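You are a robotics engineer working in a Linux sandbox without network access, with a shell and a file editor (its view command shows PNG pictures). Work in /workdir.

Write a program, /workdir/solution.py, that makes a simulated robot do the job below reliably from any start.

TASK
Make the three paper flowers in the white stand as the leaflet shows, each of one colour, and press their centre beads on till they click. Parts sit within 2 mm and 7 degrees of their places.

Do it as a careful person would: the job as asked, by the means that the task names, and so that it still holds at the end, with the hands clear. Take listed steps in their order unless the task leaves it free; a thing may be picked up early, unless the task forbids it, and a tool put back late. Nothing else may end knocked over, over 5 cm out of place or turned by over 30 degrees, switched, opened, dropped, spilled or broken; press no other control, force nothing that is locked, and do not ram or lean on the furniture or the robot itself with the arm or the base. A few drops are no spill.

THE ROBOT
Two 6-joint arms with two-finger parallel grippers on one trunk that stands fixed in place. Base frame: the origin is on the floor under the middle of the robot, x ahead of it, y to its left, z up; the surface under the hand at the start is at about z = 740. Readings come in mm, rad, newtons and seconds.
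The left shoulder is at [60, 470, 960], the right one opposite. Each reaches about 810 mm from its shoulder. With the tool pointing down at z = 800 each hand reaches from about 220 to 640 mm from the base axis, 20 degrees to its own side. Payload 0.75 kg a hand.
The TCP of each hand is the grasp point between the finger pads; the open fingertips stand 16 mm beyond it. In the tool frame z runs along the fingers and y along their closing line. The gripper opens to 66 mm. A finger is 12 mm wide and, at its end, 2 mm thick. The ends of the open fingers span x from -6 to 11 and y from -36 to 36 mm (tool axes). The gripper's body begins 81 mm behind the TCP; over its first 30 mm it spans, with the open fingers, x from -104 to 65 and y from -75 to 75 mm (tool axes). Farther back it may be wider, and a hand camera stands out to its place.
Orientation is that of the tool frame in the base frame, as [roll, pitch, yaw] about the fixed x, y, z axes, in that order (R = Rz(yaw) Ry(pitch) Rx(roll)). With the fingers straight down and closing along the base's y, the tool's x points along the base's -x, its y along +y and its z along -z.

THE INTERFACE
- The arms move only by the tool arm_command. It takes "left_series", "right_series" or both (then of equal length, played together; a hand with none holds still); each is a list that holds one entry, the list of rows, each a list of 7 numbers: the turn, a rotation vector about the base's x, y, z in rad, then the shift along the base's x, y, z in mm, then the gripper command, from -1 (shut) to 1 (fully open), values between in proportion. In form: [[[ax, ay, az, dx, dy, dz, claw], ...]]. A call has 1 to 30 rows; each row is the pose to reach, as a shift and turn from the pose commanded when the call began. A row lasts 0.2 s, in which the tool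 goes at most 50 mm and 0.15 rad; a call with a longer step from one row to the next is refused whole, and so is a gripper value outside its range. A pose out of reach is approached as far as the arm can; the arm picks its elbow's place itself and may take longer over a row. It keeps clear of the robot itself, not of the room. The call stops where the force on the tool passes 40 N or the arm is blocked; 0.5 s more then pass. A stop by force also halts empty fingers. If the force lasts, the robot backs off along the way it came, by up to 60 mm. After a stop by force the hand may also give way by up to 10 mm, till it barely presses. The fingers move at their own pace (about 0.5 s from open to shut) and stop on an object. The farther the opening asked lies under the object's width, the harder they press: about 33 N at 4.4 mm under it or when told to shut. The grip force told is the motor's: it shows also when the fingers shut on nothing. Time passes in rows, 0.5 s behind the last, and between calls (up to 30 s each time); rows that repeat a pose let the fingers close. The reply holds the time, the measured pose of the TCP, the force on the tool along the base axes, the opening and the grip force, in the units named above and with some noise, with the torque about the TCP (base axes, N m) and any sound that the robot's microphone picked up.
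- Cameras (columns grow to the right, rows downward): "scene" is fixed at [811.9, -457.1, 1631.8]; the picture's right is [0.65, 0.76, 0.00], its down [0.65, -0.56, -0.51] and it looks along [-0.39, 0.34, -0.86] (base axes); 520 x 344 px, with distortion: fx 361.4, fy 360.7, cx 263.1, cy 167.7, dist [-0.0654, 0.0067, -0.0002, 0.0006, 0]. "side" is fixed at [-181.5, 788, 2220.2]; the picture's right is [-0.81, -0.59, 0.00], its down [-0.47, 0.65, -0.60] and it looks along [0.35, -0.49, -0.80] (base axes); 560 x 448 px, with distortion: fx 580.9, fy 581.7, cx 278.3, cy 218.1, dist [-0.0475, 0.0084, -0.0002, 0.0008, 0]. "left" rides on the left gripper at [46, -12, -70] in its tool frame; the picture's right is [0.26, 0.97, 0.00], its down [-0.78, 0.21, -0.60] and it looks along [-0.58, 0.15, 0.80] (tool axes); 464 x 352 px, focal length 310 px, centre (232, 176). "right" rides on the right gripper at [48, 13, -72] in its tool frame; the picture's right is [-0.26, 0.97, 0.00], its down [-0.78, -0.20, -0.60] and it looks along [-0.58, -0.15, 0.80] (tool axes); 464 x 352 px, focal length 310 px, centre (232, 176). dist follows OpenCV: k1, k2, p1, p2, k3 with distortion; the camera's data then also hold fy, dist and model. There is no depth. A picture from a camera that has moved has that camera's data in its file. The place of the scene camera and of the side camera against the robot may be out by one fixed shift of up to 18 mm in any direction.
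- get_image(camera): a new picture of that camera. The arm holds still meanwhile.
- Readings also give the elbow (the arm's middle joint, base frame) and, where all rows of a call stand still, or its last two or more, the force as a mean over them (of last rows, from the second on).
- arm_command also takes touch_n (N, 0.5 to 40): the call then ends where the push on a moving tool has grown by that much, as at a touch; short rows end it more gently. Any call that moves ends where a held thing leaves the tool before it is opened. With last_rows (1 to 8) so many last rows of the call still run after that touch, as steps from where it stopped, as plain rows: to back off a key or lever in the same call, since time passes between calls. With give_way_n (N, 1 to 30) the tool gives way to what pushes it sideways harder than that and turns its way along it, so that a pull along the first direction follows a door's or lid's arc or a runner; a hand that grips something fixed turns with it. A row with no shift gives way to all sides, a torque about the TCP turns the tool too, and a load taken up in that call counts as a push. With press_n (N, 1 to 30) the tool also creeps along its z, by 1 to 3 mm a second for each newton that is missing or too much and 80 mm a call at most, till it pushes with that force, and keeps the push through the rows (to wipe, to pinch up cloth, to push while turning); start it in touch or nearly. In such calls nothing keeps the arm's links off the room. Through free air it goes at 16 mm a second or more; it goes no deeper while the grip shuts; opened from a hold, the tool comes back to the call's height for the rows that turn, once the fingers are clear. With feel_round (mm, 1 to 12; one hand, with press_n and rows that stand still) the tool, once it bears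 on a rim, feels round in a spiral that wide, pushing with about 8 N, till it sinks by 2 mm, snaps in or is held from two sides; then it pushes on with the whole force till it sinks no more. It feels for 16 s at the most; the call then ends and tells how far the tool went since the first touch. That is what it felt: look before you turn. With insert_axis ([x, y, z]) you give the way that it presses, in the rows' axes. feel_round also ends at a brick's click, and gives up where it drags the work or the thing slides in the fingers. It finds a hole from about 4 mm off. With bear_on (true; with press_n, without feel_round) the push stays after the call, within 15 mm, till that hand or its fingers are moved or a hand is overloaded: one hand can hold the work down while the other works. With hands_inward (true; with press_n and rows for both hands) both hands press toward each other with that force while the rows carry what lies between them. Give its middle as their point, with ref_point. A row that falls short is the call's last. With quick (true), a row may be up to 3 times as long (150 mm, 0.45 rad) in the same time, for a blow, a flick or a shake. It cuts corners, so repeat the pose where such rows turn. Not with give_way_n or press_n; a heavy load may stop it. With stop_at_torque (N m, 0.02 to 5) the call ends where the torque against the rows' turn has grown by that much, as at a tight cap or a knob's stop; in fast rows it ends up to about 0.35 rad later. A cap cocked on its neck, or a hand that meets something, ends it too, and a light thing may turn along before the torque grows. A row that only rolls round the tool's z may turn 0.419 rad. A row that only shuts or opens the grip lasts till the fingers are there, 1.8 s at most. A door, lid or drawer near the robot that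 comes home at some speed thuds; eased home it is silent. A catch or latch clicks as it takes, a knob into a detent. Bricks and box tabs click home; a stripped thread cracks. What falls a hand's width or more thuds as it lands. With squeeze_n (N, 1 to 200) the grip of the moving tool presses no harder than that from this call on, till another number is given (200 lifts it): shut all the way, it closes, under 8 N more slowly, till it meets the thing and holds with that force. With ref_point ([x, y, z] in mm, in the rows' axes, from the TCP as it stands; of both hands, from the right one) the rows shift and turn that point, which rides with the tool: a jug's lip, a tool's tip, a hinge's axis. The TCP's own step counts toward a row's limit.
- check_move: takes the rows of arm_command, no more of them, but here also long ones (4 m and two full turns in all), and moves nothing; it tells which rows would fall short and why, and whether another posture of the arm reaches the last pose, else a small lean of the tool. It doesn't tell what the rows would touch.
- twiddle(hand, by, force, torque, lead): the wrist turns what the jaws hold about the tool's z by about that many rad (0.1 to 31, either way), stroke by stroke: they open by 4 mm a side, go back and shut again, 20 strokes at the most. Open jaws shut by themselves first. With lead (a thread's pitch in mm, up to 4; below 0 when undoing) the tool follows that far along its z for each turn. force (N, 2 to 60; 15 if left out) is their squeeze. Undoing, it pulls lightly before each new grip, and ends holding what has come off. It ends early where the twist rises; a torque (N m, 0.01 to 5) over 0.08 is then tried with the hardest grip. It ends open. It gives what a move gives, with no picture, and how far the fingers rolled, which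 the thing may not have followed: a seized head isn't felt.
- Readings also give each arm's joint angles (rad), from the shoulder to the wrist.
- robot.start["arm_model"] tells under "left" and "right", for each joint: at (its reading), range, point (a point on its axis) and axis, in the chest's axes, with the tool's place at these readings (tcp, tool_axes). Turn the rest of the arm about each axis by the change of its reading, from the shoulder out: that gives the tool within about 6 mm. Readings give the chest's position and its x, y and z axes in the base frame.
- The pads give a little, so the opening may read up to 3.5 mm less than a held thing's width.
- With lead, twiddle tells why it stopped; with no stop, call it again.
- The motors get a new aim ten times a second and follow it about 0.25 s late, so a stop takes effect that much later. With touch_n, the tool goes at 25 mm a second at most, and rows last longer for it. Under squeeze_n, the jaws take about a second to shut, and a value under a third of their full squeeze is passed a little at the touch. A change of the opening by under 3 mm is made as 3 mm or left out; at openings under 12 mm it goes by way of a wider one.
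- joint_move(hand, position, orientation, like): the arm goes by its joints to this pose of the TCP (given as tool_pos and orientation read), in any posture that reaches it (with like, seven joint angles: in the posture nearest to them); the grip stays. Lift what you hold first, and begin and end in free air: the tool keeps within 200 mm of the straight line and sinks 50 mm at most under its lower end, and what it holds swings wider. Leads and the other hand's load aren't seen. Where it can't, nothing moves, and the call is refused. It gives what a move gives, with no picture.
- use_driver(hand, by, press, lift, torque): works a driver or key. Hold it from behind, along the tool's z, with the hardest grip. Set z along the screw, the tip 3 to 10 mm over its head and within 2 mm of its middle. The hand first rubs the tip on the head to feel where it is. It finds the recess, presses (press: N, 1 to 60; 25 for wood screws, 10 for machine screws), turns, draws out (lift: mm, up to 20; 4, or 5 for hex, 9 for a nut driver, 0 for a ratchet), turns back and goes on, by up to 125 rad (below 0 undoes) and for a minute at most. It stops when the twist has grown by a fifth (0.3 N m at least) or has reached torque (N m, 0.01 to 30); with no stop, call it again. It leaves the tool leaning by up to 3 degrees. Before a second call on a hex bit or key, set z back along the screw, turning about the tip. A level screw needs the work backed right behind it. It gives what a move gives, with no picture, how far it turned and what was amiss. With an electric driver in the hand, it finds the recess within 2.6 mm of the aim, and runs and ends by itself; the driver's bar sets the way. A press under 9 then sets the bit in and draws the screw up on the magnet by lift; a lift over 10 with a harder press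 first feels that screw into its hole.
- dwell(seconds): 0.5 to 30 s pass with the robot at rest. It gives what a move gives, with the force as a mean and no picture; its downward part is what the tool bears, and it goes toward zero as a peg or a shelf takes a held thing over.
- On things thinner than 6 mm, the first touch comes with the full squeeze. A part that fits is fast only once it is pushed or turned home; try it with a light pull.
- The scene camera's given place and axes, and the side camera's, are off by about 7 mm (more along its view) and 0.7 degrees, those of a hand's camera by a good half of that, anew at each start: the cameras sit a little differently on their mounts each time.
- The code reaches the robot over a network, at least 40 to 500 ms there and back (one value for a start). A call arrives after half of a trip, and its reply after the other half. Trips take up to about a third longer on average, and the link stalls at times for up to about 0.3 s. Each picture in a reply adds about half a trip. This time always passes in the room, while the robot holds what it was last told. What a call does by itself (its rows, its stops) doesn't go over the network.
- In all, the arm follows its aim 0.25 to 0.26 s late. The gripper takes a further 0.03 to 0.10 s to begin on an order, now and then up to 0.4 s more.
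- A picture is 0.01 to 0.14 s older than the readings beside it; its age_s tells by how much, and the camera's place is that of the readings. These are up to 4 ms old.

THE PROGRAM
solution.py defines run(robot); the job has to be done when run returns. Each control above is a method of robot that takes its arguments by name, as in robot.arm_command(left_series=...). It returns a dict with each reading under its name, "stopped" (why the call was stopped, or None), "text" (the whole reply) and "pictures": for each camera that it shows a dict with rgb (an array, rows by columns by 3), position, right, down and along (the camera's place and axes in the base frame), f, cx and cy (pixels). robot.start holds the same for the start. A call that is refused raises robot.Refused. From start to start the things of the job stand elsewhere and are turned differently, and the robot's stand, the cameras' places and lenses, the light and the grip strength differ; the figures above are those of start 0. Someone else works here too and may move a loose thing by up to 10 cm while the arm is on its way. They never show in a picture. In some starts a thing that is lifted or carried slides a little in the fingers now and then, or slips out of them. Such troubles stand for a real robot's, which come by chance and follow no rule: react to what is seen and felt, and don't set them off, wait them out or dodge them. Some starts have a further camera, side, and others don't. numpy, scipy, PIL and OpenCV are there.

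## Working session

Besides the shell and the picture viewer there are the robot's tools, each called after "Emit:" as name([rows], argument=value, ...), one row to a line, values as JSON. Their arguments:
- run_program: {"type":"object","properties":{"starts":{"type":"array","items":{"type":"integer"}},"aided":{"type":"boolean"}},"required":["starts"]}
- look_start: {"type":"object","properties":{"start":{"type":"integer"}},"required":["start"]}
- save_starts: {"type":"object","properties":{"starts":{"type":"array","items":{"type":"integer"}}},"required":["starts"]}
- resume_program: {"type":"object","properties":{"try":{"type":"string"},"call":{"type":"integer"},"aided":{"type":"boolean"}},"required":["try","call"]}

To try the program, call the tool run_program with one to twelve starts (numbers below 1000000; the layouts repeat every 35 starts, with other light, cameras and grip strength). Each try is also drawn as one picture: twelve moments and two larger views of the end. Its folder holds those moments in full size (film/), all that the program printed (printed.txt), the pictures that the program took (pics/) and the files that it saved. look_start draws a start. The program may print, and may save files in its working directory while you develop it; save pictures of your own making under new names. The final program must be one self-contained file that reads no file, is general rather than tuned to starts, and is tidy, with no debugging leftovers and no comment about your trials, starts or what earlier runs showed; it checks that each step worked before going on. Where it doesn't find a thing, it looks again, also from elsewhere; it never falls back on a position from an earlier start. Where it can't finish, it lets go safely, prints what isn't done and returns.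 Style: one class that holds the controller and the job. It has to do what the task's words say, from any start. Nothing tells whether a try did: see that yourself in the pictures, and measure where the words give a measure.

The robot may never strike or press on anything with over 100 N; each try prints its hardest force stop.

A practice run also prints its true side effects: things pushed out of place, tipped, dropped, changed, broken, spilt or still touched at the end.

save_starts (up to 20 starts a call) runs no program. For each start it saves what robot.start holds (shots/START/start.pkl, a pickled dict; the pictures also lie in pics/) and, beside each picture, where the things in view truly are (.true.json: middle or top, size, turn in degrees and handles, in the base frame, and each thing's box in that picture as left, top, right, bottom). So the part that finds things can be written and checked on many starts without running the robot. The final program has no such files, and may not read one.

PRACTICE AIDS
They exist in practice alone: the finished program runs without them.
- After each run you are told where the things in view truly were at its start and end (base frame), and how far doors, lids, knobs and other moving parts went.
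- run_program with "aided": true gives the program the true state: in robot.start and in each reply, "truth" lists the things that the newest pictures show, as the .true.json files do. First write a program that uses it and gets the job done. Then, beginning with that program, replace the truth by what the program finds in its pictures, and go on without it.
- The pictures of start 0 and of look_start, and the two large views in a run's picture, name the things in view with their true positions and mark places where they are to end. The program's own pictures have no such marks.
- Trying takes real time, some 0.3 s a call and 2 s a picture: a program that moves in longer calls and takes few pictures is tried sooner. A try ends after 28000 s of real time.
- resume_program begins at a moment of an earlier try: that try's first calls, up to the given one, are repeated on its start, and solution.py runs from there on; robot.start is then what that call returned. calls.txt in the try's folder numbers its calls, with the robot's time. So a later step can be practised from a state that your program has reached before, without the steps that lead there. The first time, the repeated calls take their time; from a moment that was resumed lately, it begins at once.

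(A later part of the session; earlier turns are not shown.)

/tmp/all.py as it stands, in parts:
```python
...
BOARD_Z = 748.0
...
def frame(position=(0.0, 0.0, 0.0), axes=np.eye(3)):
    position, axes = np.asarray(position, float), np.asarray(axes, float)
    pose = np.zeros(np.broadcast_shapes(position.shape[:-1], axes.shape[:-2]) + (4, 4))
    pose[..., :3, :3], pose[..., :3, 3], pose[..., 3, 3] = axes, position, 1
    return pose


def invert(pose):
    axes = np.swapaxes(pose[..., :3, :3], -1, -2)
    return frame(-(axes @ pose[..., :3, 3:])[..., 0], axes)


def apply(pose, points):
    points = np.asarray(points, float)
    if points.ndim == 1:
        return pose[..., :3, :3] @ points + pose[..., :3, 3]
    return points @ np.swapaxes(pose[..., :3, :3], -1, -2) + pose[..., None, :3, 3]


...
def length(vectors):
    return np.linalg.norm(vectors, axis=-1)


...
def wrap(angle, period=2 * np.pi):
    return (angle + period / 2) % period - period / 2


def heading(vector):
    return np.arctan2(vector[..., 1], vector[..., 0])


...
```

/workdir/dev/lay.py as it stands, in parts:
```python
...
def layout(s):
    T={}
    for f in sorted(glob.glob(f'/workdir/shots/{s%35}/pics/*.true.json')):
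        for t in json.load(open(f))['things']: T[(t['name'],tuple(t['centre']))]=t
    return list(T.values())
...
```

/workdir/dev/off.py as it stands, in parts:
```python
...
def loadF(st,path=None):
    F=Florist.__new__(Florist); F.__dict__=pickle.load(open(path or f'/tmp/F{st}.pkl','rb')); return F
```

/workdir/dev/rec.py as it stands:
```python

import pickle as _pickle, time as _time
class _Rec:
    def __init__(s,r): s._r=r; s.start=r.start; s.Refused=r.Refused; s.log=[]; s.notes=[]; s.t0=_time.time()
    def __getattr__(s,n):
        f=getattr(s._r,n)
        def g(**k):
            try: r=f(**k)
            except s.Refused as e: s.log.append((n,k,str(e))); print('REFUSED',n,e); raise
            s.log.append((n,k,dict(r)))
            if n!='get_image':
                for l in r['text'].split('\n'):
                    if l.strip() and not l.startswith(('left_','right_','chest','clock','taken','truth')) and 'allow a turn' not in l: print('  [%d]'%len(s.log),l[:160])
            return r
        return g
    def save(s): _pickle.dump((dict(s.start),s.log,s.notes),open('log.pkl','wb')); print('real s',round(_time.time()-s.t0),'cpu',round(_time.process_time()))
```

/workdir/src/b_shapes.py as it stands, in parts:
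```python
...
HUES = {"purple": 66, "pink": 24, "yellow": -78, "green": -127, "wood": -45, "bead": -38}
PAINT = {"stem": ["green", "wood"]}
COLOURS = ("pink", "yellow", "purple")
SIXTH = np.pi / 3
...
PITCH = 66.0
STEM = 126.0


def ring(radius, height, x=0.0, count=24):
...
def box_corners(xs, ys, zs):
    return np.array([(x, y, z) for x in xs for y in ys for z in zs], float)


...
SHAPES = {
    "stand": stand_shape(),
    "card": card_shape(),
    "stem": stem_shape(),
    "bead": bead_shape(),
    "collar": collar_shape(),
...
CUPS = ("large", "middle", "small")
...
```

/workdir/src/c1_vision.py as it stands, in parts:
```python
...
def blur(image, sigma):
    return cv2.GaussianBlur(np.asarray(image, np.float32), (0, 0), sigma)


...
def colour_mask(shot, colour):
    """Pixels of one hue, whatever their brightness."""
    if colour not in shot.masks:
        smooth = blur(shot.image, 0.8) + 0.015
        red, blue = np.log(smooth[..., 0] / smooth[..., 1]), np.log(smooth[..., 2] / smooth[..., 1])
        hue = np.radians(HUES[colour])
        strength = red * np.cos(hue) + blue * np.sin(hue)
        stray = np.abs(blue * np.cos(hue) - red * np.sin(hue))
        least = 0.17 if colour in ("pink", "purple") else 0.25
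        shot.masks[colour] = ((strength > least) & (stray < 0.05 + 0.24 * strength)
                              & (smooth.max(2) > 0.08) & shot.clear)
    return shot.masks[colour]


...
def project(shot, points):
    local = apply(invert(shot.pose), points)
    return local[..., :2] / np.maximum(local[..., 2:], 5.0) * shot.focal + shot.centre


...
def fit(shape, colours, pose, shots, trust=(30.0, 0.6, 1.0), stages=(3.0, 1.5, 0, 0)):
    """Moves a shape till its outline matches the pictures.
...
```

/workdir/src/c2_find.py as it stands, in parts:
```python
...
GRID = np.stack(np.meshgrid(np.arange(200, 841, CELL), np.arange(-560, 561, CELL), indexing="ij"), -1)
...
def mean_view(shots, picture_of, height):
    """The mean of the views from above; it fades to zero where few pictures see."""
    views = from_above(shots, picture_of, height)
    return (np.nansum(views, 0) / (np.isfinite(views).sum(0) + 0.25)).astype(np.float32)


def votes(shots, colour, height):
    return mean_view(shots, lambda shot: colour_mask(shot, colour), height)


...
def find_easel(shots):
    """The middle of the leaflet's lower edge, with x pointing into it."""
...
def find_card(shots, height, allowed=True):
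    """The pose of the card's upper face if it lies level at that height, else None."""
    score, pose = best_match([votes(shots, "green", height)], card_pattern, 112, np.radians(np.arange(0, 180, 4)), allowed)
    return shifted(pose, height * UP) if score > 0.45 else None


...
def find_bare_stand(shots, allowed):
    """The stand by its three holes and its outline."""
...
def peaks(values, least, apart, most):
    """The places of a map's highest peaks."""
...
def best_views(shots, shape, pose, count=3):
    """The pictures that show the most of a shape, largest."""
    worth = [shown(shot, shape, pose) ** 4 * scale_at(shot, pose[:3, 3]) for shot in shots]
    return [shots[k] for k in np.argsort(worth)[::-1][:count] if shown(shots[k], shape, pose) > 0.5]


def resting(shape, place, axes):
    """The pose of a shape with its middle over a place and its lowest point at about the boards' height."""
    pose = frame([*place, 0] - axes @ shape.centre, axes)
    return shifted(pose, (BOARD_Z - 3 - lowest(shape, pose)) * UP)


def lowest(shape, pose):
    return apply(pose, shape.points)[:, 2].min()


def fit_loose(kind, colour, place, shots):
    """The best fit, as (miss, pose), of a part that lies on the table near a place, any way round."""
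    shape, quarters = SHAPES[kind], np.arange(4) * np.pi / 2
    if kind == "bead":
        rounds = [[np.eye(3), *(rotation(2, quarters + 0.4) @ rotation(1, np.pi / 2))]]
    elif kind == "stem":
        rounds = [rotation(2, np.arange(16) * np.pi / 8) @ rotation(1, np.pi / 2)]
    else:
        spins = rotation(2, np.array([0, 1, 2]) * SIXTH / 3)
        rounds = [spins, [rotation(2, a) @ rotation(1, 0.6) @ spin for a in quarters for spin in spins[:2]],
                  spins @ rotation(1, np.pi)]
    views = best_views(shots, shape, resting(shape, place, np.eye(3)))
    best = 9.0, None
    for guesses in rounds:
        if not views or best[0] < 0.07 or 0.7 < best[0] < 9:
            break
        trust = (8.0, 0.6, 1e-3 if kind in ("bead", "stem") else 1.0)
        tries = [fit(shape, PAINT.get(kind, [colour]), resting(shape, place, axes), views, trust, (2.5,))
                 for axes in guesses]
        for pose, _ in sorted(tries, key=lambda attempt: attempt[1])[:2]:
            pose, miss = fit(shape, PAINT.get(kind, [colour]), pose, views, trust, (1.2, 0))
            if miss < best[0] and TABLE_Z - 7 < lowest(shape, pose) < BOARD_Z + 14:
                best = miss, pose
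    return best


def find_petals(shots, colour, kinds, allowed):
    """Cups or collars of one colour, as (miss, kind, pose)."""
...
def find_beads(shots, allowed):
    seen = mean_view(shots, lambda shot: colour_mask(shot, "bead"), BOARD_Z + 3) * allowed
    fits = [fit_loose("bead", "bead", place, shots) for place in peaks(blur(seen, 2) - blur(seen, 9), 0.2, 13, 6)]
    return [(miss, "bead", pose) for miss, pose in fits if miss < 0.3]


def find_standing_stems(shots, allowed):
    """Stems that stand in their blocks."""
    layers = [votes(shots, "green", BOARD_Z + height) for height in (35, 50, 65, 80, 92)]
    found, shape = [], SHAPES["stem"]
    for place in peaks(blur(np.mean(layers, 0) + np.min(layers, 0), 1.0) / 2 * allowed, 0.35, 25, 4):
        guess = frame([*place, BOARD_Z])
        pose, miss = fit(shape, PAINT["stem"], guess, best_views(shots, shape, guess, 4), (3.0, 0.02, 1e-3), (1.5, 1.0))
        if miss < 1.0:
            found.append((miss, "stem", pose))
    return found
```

```bash
cd /workdir; python3 - <<'E'
s=open('src/b_shapes.py').read()
a=s.index('HUES = '); b=s.index('COLOURS = ')
s=s[:a]+'''# Each colour's hue (degrees) and least strength in the plane of log(red / green) and log(blue / green).
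TINTS = {"purple": (66, 0.17), "pink": (24, 0.16), "yellow": (-78, 0.31), "green": (-126, 0.25),
         "wood": (-48, 0.2), "brown": (-39, 0.22)}
'''+s[b:]
open('src/b_shapes.py','w').write(s)
s=open('src/c1_vision.py').read()
s=s.replace('''        hue = np.radians(HUES[colour])
''','''        hue, least = np.radians(TINTS[colour][0]), TINTS[colour][1]
''').replace('''        least = 0.17 if colour in ("pink", "purple") else 0.25
''','').replace("(stray < 0.05 + 0.24 * strength)","(stray < 0.04 + 0.24 * strength)")
s+='''

def without(shot, *bodies):
    """The same picture with the convex hulls of some sets of points left out."""
    hidden = np.zeros(shot.clear.shape, np.uint8)
    for points in bodies:
        if apply(invert(shot.pose), points)[:, 2].max() > 5:
            cv2.fillConvexPoly(hidden, cv2.convexHull(np.round(project(shot, points)).astype(np.int32)), 1)
    clear = shot.clear & (hidden == 0)
    return Record(**{**vars(shot), "clear": clear, "masks": {name: mask & clear for name, mask in shot.masks.items()}})
'''
open('src/c1_vision.py','w').write(s)
s=open('src/c2_find.py').read()
s=s.replace('PAINT.get(kind, [colour])','colours').replace('''    views = best_views(shots, shape, resting(shape, place, np.eye(3)))
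''','''    views = best_views(shots, shape, resting(shape, place, np.eye(3)))
    colours = ["green", "wood"] if kind == "stem" else [colour]
''').replace('"bead", "bead"','"bead", "brown"').replace('mean_view(shots, lambda shot: colour_mask(shot, "bead"), BOARD_Z + 3)','votes(shots, "brown", BOARD_Z + 3)')
a=s.index('def find_standing_stems')
s=s[:a]+'''def block_under(foot):
    return foot[:3, 3] * [1, 1, 0] + box_corners((-12, 12), (-12, 12), (BOARD_Z, BOARD_Z + BLOCK))


def fit_standing_stem(guess, shots):
    views = [without(shot, block_under(guess)) for shot in best_views(shots, SHAPES["stem"], guess, 4)]
    return fit(SHAPES["stem"], ["green", "wood"], guess, views, (3.0, 0.01, 1e-3), (2.5, 1.0))


def find_standing_stems(shots, allowed):
    """Stems that stand in their blocks."""
    shaft = np.mean([votes(shots, "green", BOARD_Z + height) for height in (35, 50, 65, 80, 92)], 0)
    block = blur(votes(shots, "wood", BOARD_Z + BLOCK - 4), 3)
    seen = (blur(shaft, 0.7) - blur(shaft, 4)) * (block > 0.2) * allowed
    fits = [fit_standing_stem(frame([*place, BOARD_Z]), shots) for place in peaks(seen, 0.15, 25, 4)]
    return [(miss, "stem", pose) for pose, miss in fits if miss < 0.6]
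'''
open('src/c2_find.py','w').write(s)
s=open('src/b_shapes.py').read()
s=s.replace('STEM = 126.0\n','STEM = 126.0\nBLOCK = 22.0\n')
open('src/b_shapes.py','w').write(s)
E
cat > dev/t13.py <<'E'
exec(open('/workdir/dev/off.py').read())
for st in map(int,sys.argv[1:]):
    F=loadF(st); t0=time.time(); L=layout(st)
    for s in F.overview: s.masks={}
    sh=F.overview; E=find_easel(sh); ok=apply(invert(E),np.dstack([GRID,GRID[...,:1]]))[...,0]<-5
    C=find_card(sh,759); S=find_bare_stand(sh,ok); sh=[without(s,apply(S,SHAPES['stand'].points)) for s in sh]
    ST=find_standing_stems(sh,ok); off=np.mean([T[:3,3] for m,k,T in ST],0)-np.mean([t['centre'] for t in L if 'stem' in t['name']],0)+[0,0,63]
    print(st,'stems',[(round(float(m),2),T[:3,3].round(1).tolist()) for m,k,T in ST],off); t1=time.time()
    near=lambda T,r:length(GRID-T[:2,3])<r
    g=[without(s,apply(C,SHAPES['card'].points*[1.01,1.04,1])) for s in sh]; out=[]
    for c in COLOURS: out+=[(c,*f) for f in find_petals(sh,c,CUPS,ok)]
    out+=[('green',*f) for f in find_petals(g,'green',['collar'],ok)]; t2=time.time()
    b=[without(s,apply(C,SHAPES['card'].points),*[block_under(T) for _,_,T in ST]) for s in sh]
    out+=[('brown',*f) for f in find_beads(b,ok)]; o=[]
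    for c,m,k,T in out:
        p=apply(T,SHAPES[k].centre); t=min(L,key=lambda t:length(t['centre']-p)); d=length((t['centre']-p)[:2]); tilt=np.degrees(np.arccos(T[2,2]))
        o.append('%s %s %.2f t%.0f z%.0f'%(c[:2],k[:3],m,tilt,lowest(SHAPES[k],T))+(' [%s d%.0f t%d s%.0f]'%(t['name'][:3],d,t['tilt'],wrap(np.degrees(heading(T[:,0]))-t['yaw'],60)) if d<20 else ' (%.0f,%.0f)'%tuple(p[:2])))
    print('   ',len(out),'; '.join(o),'%.0f %.0f %.0f'%(t1-t0,t2-t1,time.time()-t2))
E
python3 dev/t13.py 0 1 3 5 8 > /tmp/v1.txt 2>&1 & python3 dev/t13.py 13 14 18 26 33 > /tmp/v2.txt 2>&1; wait; cat /tmp/v1.txt /tmp/v2.txt
```

```text
0 stems [(0.19, [581.3, -388.0, 748.8]), (0.28, [439.8, -387.8, 749.0]), (0.16, [509.9, -389.5, 746.6])] [-4.65 -3.43  0.13]
    16 pi lar 0.03 t1 z748 [lar d6 t0 s0]; pi mid 0.02 t3 z748 [mid d6 t0 s0]; pi sma 0.00 t1 z749 [sma d6 t0 s-0]; ye lar 0.00 t3 z739 [lar d5 t0 s0]; ye mid 0.01 t2 z747 [mid d6 t0 s-0]; ye sma 0.03 t1 z747 [sma d6 t0 s-0]; pu lar 0.01 t27 z741 [lar d6 t27 s3]; pu mid 0.00 t1 z748 [mid d6 t0 s0]; pu sma 0.00 t2 z749 (533,332); pu lar 0.12 t30 z748 [lar d10 t27 s-7]; gr col 0.06 t3 z739 [lea d6 t0 s-0]; gr col 0.02 t1 z747 [lea d6 t0 s-0]; gr col 0.01 t1 z748 [lea d6 t0 s0]; br bea 0.10 t10 z741 (592,-148); br bea 0.04 t90 z748 (431,-267); br bea 0.09 t3 z742 (343,-157) 6 52 2
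1 stems [(0.2, [463.6, -289.9, 748.7]), (0.38, [393.8, -290.0, 749.9]), (0.25, [532.4, -289.6, 746.1])] [-1.72 -4.83  0.25]
    17 pi lar 0.01 t2 z747 [lar d7 t0 s0]; pi mid 0.03 t0 z748 [mid d7 t0 s0]; pi sma 0.06 t2 z740 [sma d10 t0 s1]; ye lar 0.01 t2 z748 [lar d8 t0 s0]; ye mid 0.01 t2 z747 [mid d7 t0 s0]; ye sma 0.04 t3 z748 [sma d6 t0 s1]; ye lar 0.04 t179 z755 [lar d8 t0 s2]; pu lar 0.04 t31 z740 [lar d5 t31 s-1]; pu mid 0.01 t2 z747 [mid d8 t0 s0]; pu sma 0.07 t8 z745 (461,429); pu lar 0.14 t167 z742 [lar d3 t31 s1]; gr col 0.06 t2 z742 [lea d7 t3 s0]; gr col 0.06 t0 z740 [lea d4 t0 s-1]; gr col 0.02 t1 z748 [lea d6 t0 s-1]; br bea 0.01 t63 z738 (400,-68); br bea 0.01 t87 z747 (420,-134); br bea 0.01 t33 z738 (611,-268) 6 67 1
3 stems [(0.31, [557.9, -387.5, 745.6]), (0.24, [486.0, -388.5, 745.9]), (0.19, [415.2, -387.7, 749.2])] [ 2.38  1.1  -1.09]
    15 pi lar 0.02 t3 z747 [lar d5 t0 s1]; pi mid 0.04 t5 z747 [mid d5 t0 s0]; ye mid 0.01 t1 z748 [mid d4 t0 s1]; ye lar 0.01 t2 z747 [lar d6 t0 s0]; ye lar 0.27 t136 z762 (421,-503); ye sma 0.04 t0 z748 [sma d4 t0 s0]; pu lar 0.01 t1 z747 [lar d4 t0 s1]; pu mid 0.00 t1 z748 [mid d5 t0 s1]; pu sma 0.00 t2 z748 (496,357); gr col 0.04 t1 z748 [lea d4 t0 s1]; gr col 0.03 t1 z747 [lea d3 t1 s1]; gr col 0.05 t1 z740 [lea d2 t0 s0]; br bea 0.05 t26 z750 (488,-192); br bea 0.16 t13 z741 (617,-125); br bea 0.10 t14 z741 (713,-377) 6 60 1
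5 stems [(0.25, [462.9, -386.8, 746.6]), (0.2, [394.1, -385.9, 749.1]), (0.19, [535.7, -387.7, 745.7])] [-0.77 -1.8  -0.85]
    15 pi lar 0.02 t1 z748 [lar d3 t0 s-0]; pi mid 0.02 t4 z748 [mid d4 t0 s1]; pi sma 0.02 t2 z740 [sma d3 t0 s0]; pi lar 0.25 t34 z738 [lar d7 t0 s9]; ye mid 0.01 t1 z747 [mid d3 t0 s-1]; ye sma 0.07 t9 z747 [sma d2 t0 s1]; pu lar 0.01 t4 z747 [lar d2 t0 s-0]; pu mid 0.00 t4 z746 [mid d3 t0 s1]; pu sma 0.01 t43 z741 (295,319); gr col 0.06 t7 z741 [lea d2 t7 s-1]; gr col 0.02 t1 z748 [lea d2 t0 s-0]; gr col 0.06 t29 z743 [lea d3 t29 s-2]; br bea 0.09 t88 z749 (440,-221); br bea 0.19 t11 z741 (538,-143); br bea 0.15 t4 z742 (400,-163) 6 66 1
8 stems [(0.25, [583.3, -389.9, 747.7]), (0.27, [443.7, -387.9, 748.7]), (0.14, [513.6, -390.6, 745.3])] [-1.46 -4.47 -0.75]
    16 pi lar 0.03 t2 z748 [lar d7 t1 s-0]; pi mid 0.01 t1 z748 [mid d8 t0 s-0]; pi sma 0.03 t51 z741 [sma d8 t50 s9]; pi lar 0.19 t32 z737 [lar d14 t1 s10]; ye lar 0.00 t2 z739 [lar d10 t0 s1]; ye mid 0.01 t2 z746 [mid d8 t0 s1]; ye sma 0.05 t2 z748 [sma d7 t0 s-1]; pu lar 0.01 t1 z740 [lar d6 t0 s-1]; pu mid 0.00 t1 z748 [mid d8 t0 s0]; pu sma 0.00 t3 z749 (522,320); gr col 0.02 t3 z748 [lea d5 t0 s-0]; gr col 0.04 t2 z740 [lea d4 t0 s-0]; gr col 0.05 t27 z741 [lea d5 t26 s5]; br bea 0.03 t96 z748 (439,-251); br bea 0.03 t86 z748 (512,-184); br bea 0.06 t92 z747 (615,-373) 6 76 2
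13 stems [(0.19, [572.4, -436.4, 748.4]), (0.54, [433.5, -438.7, 756.7])] [-1.05 -0.23  4.55]
    16 pi lar 0.04 t2 z747 [lar d5 t0 s0]; pi mid 0.02 t1 z748 [mid d6 t0 s0]; pi sma 0.01 t1 z741 [sma d6 t0 s1]; pi lar 0.21 t155 z741 [lar d4 t0 s11]; ye mid 0.01 t3 z739 [mid d4 t0 s2]; ye lar 0.00 t2 z747 [lar d5 t0 s1]; ye sma 0.08 t17 z747 [sma d7 t0 s0]; pu lar 0.02 t1 z747 [lar d5 t0 s1]; pu mid 0.00 t2 z747 [mid d5 t0 s1]; pu sma 0.01 t6 z748 (484,311); gr col 0.06 t2 z740 [lea d5 t0 s1]; gr col 0.02 t1 z747 [lea d4 t0 s0]; gr col 0.01 t1 z747 [lea d4 t0 s0]; br bea 0.02 t104 z740 (642,-323); br bea 0.05 t16 z741 (411,-196); br bea 0.13 t10 z742 (388,-175) 6 59 2
14 stems [(0.42, [394.3, -286.3, 748.3]), (0.26, [464.4, -286.6, 746.8]), (0.26, [533.6, -285.1, 744.9])] [-0.92 -0.98 -1.35]
    16 pi lar 0.04 t2 z747 [lar d2 t5 s-0]; pi mid 0.05 t6 z748 [mid d2 t0 s0]; pi sma 0.01 t2 z747 [sma d1 t0 s1]; ye lar 0.01 t2 z747 [lar d2 t0 s1]; ye mid 0.00 t1 z748 [mid d2 t0 s0]; ye sma 0.06 t2 z748 [sma d2 t0 s1]; pu lar 0.01 t2 z748 [lar d2 t0 s-0]; pu mid 0.01 t1 z748 [mid d1 t0 s1]; pu lar 0.26 t40 z735 [lar d9 t0 s-13]; pu lar 0.24 t37 z736 [lar d7 t0 s20]; gr col 0.06 t0 z740 [lea d1 t0 s-0]; gr col 0.01 t1 z748 [lea d1 t0 s1]; gr col 0.06 t3 z739 [lea d1 t0 s1]; br bea 0.09 t13 z741 (567,-45); br bea 0.04 t34 z745 (300,-80); br bea 0.05 t5 z738 (343,-32) 7 53 1
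18 stems [(0.34, [584.3, -283.3, 743.2]), (0.37, [444.7, -283.4, 746.9]), (0.39, [513.7, -282.4, 745.7])] [-0.79  1.99 -2.77]
    15 pi lar 0.02 t4 z747 [lar d3 t0 s1]; pi mid 0.02 t8 z747 [mid d4 t0 s-0]; pi sma 0.01 t1 z749 [sma d3 t0 s2]; ye lar 0.01 t6 z746 [lar d4 t0 s2]; ye mid 0.01 t3 z747 [mid d3 t0 s1]; ye sma 0.07 t4 z748 [sma d3 t0 s1]; pu lar 0.02 t1 z747 [lar d3 t0 s0]; pu mid 0.01 t1 z748 [mid d3 t0 s1]; pu sma 0.01 t10 z748 (482,464); pu lar 0.30 t151 z737 [lar d12 t0 s-24]; gr col 0.02 t1 z748 [lea d2 t0 s1]; gr col 0.01 t2 z747 [lea d2 t0 s0]; br bea 0.03 t31 z739 (362,-55); br bea 0.03 t123 z747 (616,-106); br bea 0.09 t5 z741 (353,-8) 7 64 2
26 stems [(0.2, [581.6, -292.4, 745.6]), (0.35, [441.6, -290.4, 747.8]), (0.24, [510.2, -291.2, 747.4])] [ 3.13 -4.35 -1.08]
    17 pi lar 0.02 t4 z747 [lar d11 t0 s0]; pi mid 0.03 t8 z746 [mid d10 t0 s-0]; pi sma 0.01 t1 z748 [sma d11 t0 s1]; pi lar 0.14 t163 z750 [lar d13 t0 s18]; ye lar 0.01 t0 z740 [lar d9 t0 s-0]; ye mid 0.00 t2 z747 [mid d10 t0 s0]; ye sma 0.09 t8 z747 [sma d9 t0 s-1]; pu lar 0.02 t31 z740 [lar d9 t30 s-1]; pu mid 0.01 t2 z748 [mid d11 t0 s1]; pu sma 0.02 t10 z746 (499,451); pu lar 0.20 t21 z734 [lar d5 t30 s-9]; gr col 0.02 t0 z748 [lea d7 t0 s-1]; gr col 0.00 t1 z748 [lea d6 t0 s-1]; gr col 0.01 t1 z748 [lea d6 t0 s-1]; br bea 0.10 t124 z746 (547,-103); br bea 0.10 t34 z747 (475,-154); br bea 0.11 t9 z748 (382,-68) 7 59 1
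33 stems [(0.57, [390.9, -281.0, 752.5]), (0.32, [459.8, -281.7, 746.5]), (0.33, [530.6, -281.5, 743.8])] [-4.57  3.62 -0.4 ]
    16 pi lar 0.04 t3 z748 [lar d9 t0 s0]; pi mid 0.04 t6 z747 [mid d10 t0 s0]; pi lar 0.21 t29 z737 [lar d7 t0 s30]; ye lar 0.01 t5 z745 [lar d9 t0 s1]; ye mid 0.02 t3 z748 [mid d8 t5 s-0]; ye sma 0.07 t2 z747 [sma d9 t0 s0]; pu lar 0.02 t4 z740 [lar d8 t4 s1]; pu mid 0.00 t1 z748 [mid d9 t0 s1]; pu sma 0.01 t5 z749 (456,432); pu lar 0.05 t177 z749 [lar d9 t4 s0]; gr col 0.06 t4 z741 [lea d7 t0 s1]; gr col 0.01 t2 z747 [lea d6 t0 s1]; gr col 0.01 t1 z746 [lea d6 t0 s0]; br bea 0.08 t15 z739 (577,-1); br bea 0.09 t6 z749 (494,-104); br bea 0.06 t9 z742 (289,-36) 6 80 2
```

```bash
cd /workdir && ls -la . src dev runs | head -120 && wc -l src/*.py && cat dev/mk.sh
```

```text
.:
total 88
drwxr-xr-x 10 agent agent  4096 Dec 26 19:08 .
drwxr-xr-x 22 root  root   4096 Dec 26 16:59 ..
drwxr-xr-x  2 agent agent  4096 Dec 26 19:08 __pycache__
drwxr-xr-x  2 agent agent  4096 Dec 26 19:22 dev
drwxr-xr-x  2 agent agent  4096 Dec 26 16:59 pics
drwxr-xr-x 32 agent agent  4096 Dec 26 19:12 runs
drwxr-xr-x 37 agent agent  4096 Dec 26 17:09 shots
-rw-r--r--  1 agent agent 42798 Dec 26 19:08 solution.py
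drwxr-xr-x  2 agent agent  4096 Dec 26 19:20 src
drwxr-xr-x  3 agent agent  4096 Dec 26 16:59 start0
drwxr-xr-x  2 agent agent  4096 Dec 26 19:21 view

dev:
total 324
drwxr-xr-x  2 agent agent   4096 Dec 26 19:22 .
drwxr-xr-x 10 agent agent   4096 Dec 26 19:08 ..
-rw-r--r--  1 agent agent   3874 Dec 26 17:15 base.py
-rw-r--r--  1 agent agent   2118 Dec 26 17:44 base2.py
-rw-r--r--  1 agent agent 150275 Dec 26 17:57 cal1.pkl
-rw-r--r--  1 agent agent   2337 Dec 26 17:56 cal1.py
-rw-r--r--  1 agent agent   2872 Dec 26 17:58 cal2.py
-rw-r--r--  1 agent agent   3204 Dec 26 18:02 cal3.py
-rw-r--r--  1 agent agent    581 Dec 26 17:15 e1.py
-rw-r--r--  1 agent agent   1624 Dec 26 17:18 e2.py
-rw-r--r--  1 agent agent    999 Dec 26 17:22 e3.py
-rw-r--r--  1 agent agent   1297 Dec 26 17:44 e4.py
-rw-r--r--  1 agent agent    559 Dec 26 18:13 e5.py
-rw-r--r--  1 agent agent   2091 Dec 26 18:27 e6.py
-rw-r--r--  1 agent agent   1033 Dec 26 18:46 e7.py
-rw-r--r--  1 agent agent    266 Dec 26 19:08 e8.py
-rw-r--r--  1 agent agent   1699 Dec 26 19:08 fake.py
-rw-r--r--  1 agent agent   1857 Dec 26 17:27 kin.py
-rw-r--r--  1 agent agent   1045 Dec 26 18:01 lay.py
-rwxr-xr-x  1 agent agent    108 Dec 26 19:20 mk.sh
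-rw-r--r--  1 agent agent    663 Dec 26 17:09 mont.py
-rw-r--r--  1 agent agent   1206 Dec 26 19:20 off.py
-rw-r--r--  1 agent agent   1048 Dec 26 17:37 plot.py
-rw-r--r--  1 agent agent    836 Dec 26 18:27 rec.py
-rw-r--r--  1 agent agent    570 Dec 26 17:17 rect.py
-rw-r--r--  1 agent agent   3204 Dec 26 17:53 shape.py
-rw-r--r--  1 agent agent    558 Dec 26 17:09 sum.py
-rw-r--r--  1 agent agent   1809 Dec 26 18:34 t1.py
-rw-r--r--  1 agent agent   1068 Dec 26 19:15 t10.py
-rw-r--r--  1 agent agent   1250 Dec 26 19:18 t11.py
-rw-r--r--  1 agent agent   1207 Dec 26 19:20 t12.py
-rw-r--r--  1 agent agent   1533 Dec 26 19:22 t13.py
-rw-r--r--  1 agent agent   3251 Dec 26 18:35 t2.py
-rw-r--r--  1 agent agent   2150 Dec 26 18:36 t3.py
-rw-r--r--  1 agent agent   1029 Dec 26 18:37 t4.py
-rw-r--r--  1 agent agent   1324 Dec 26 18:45 t5.py
-rw-r--r--  1 agent agent    475 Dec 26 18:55 t6.py
-rw-r--r--  1 agent agent   1027 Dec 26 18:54 t7.py
-rw-r--r--  1 agent agent    896 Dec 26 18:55 t8.py
-rw-r--r--  1 agent agent   1068 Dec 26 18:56 t9.py
-rw-r--r--  1 agent agent    328 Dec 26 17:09 up.py
-rw-r--r--  1 agent agent   4791 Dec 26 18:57 views.py
-rw-r--r--  1 agent agent   4282 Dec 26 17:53 vis0.py

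runs:
total 128
drwxr-xr-x 32 agent agent 4096 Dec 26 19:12 .
drwxr-xr-x 10 agent agent 4096 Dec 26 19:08 ..
drwxr-xr-x  3 agent agent 4096 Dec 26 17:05 002_start1
drwxr-xr-x  4 agent agent 4096 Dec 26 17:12 004_start0
drwxr-xr-x  4 agent agent 4096 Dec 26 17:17 005_start0
drwxr-xr-x  4 agent agent 4096 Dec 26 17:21 006_start0
drwxr-xr-x  4 agent agent 4096 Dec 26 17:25 007_start0
drwxr-xr-x  4 agent agent 4096 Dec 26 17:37 008_start0
drwxr-xr-x  4 agent agent 4096 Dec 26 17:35 008_start3
drwxr-xr-x  4 agent agent 4096 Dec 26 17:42 009_start0
drwxr-xr-x  4 agent agent 4096 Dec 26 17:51 010_start0
drwxr-xr-x  4 agent agent 4096 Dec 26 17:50 010_start35
drwxr-xr-x  4 agent agent 4096 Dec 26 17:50 010_start70
drwxr-xr-x  4 agent agent 4096 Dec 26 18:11 011_start0
drwxr-xr-x  4 agent agent 4096 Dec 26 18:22 012_start0
drwxr-xr-x  4 agent agent 4096 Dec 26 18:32 013_start1
drwxr-xr-x  4 agent agent 4096 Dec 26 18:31 013_start23
drwxr-xr-x  4 agent agent 4096 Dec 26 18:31 013_start33
drwxr-xr-x  4 agent agent 4096 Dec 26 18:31 013_start8
drwxr-xr-x  4 agent agent 4096 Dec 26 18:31 013_start9
drwxr-xr-x  4 agent agent 4096 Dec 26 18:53 014_start0
drwxr-xr-x  4 agent agent 4096 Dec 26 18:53 014_start8
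drwxr-xr-x  4 agent agent 4096 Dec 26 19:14 015_start0
drwxr-xr-x  4 agent agent 4096 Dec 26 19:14 015_start1
drwxr-xr-x  4 agent agent 4096 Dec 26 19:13 015_start13
drwxr-xr-x  4 agent agent 4096 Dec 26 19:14 015_start14
drwxr-xr-x  4 agent agent 4096 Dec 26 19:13 015_start18
drwxr-xr-x  4 agent agent 4096 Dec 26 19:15 015_start26
drwxr-xr-x  4 agent agent 4096 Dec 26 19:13 015_start3
drwxr-xr-x  4 agent agent 4096 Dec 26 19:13 015_start33
drwxr-xr-x  4 agent agent 4096 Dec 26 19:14 015_start5
drwxr-xr-x  4 agent agent 4096 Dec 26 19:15 015_start8

src:
total 76
drwxr-xr-x  2 agent agent  4096 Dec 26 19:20 .
drwxr-xr-x 10 agent agent  4096 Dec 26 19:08 ..
-rw-r--r--  1 agent agent  6668 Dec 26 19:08 a_geometry.py
-rw-r--r--  1 agent agent  6924 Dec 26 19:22 b_shapes.py
-rw-r--r--  1 agent agent  9679 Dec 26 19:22 c1_vision.py
-rw-r--r--  1 agent agent  9659 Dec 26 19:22 c2_find.py
-rw-r--r--  1 agent agent  2199 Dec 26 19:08 d_head.py
-rw-r--r--  1 agent agent  8283 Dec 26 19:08 e_calib.py
-rw-r--r--  1 agent agent 10676 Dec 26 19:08 f_move.py
  165 src/a_geometry.py
  147 src/b_shapes.py
  203 src/c1_vision.py
  204 src/c2_find.py
   39 src/d_head.py
  148 src/e_calib.py
  195 src/f_move.py
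 1101 total
#!/bin/bash
cd /workdir; cat src/[a-y]*.py dev/rec.py "$@" > solution.py; python3 -m py_compile solution.py
```

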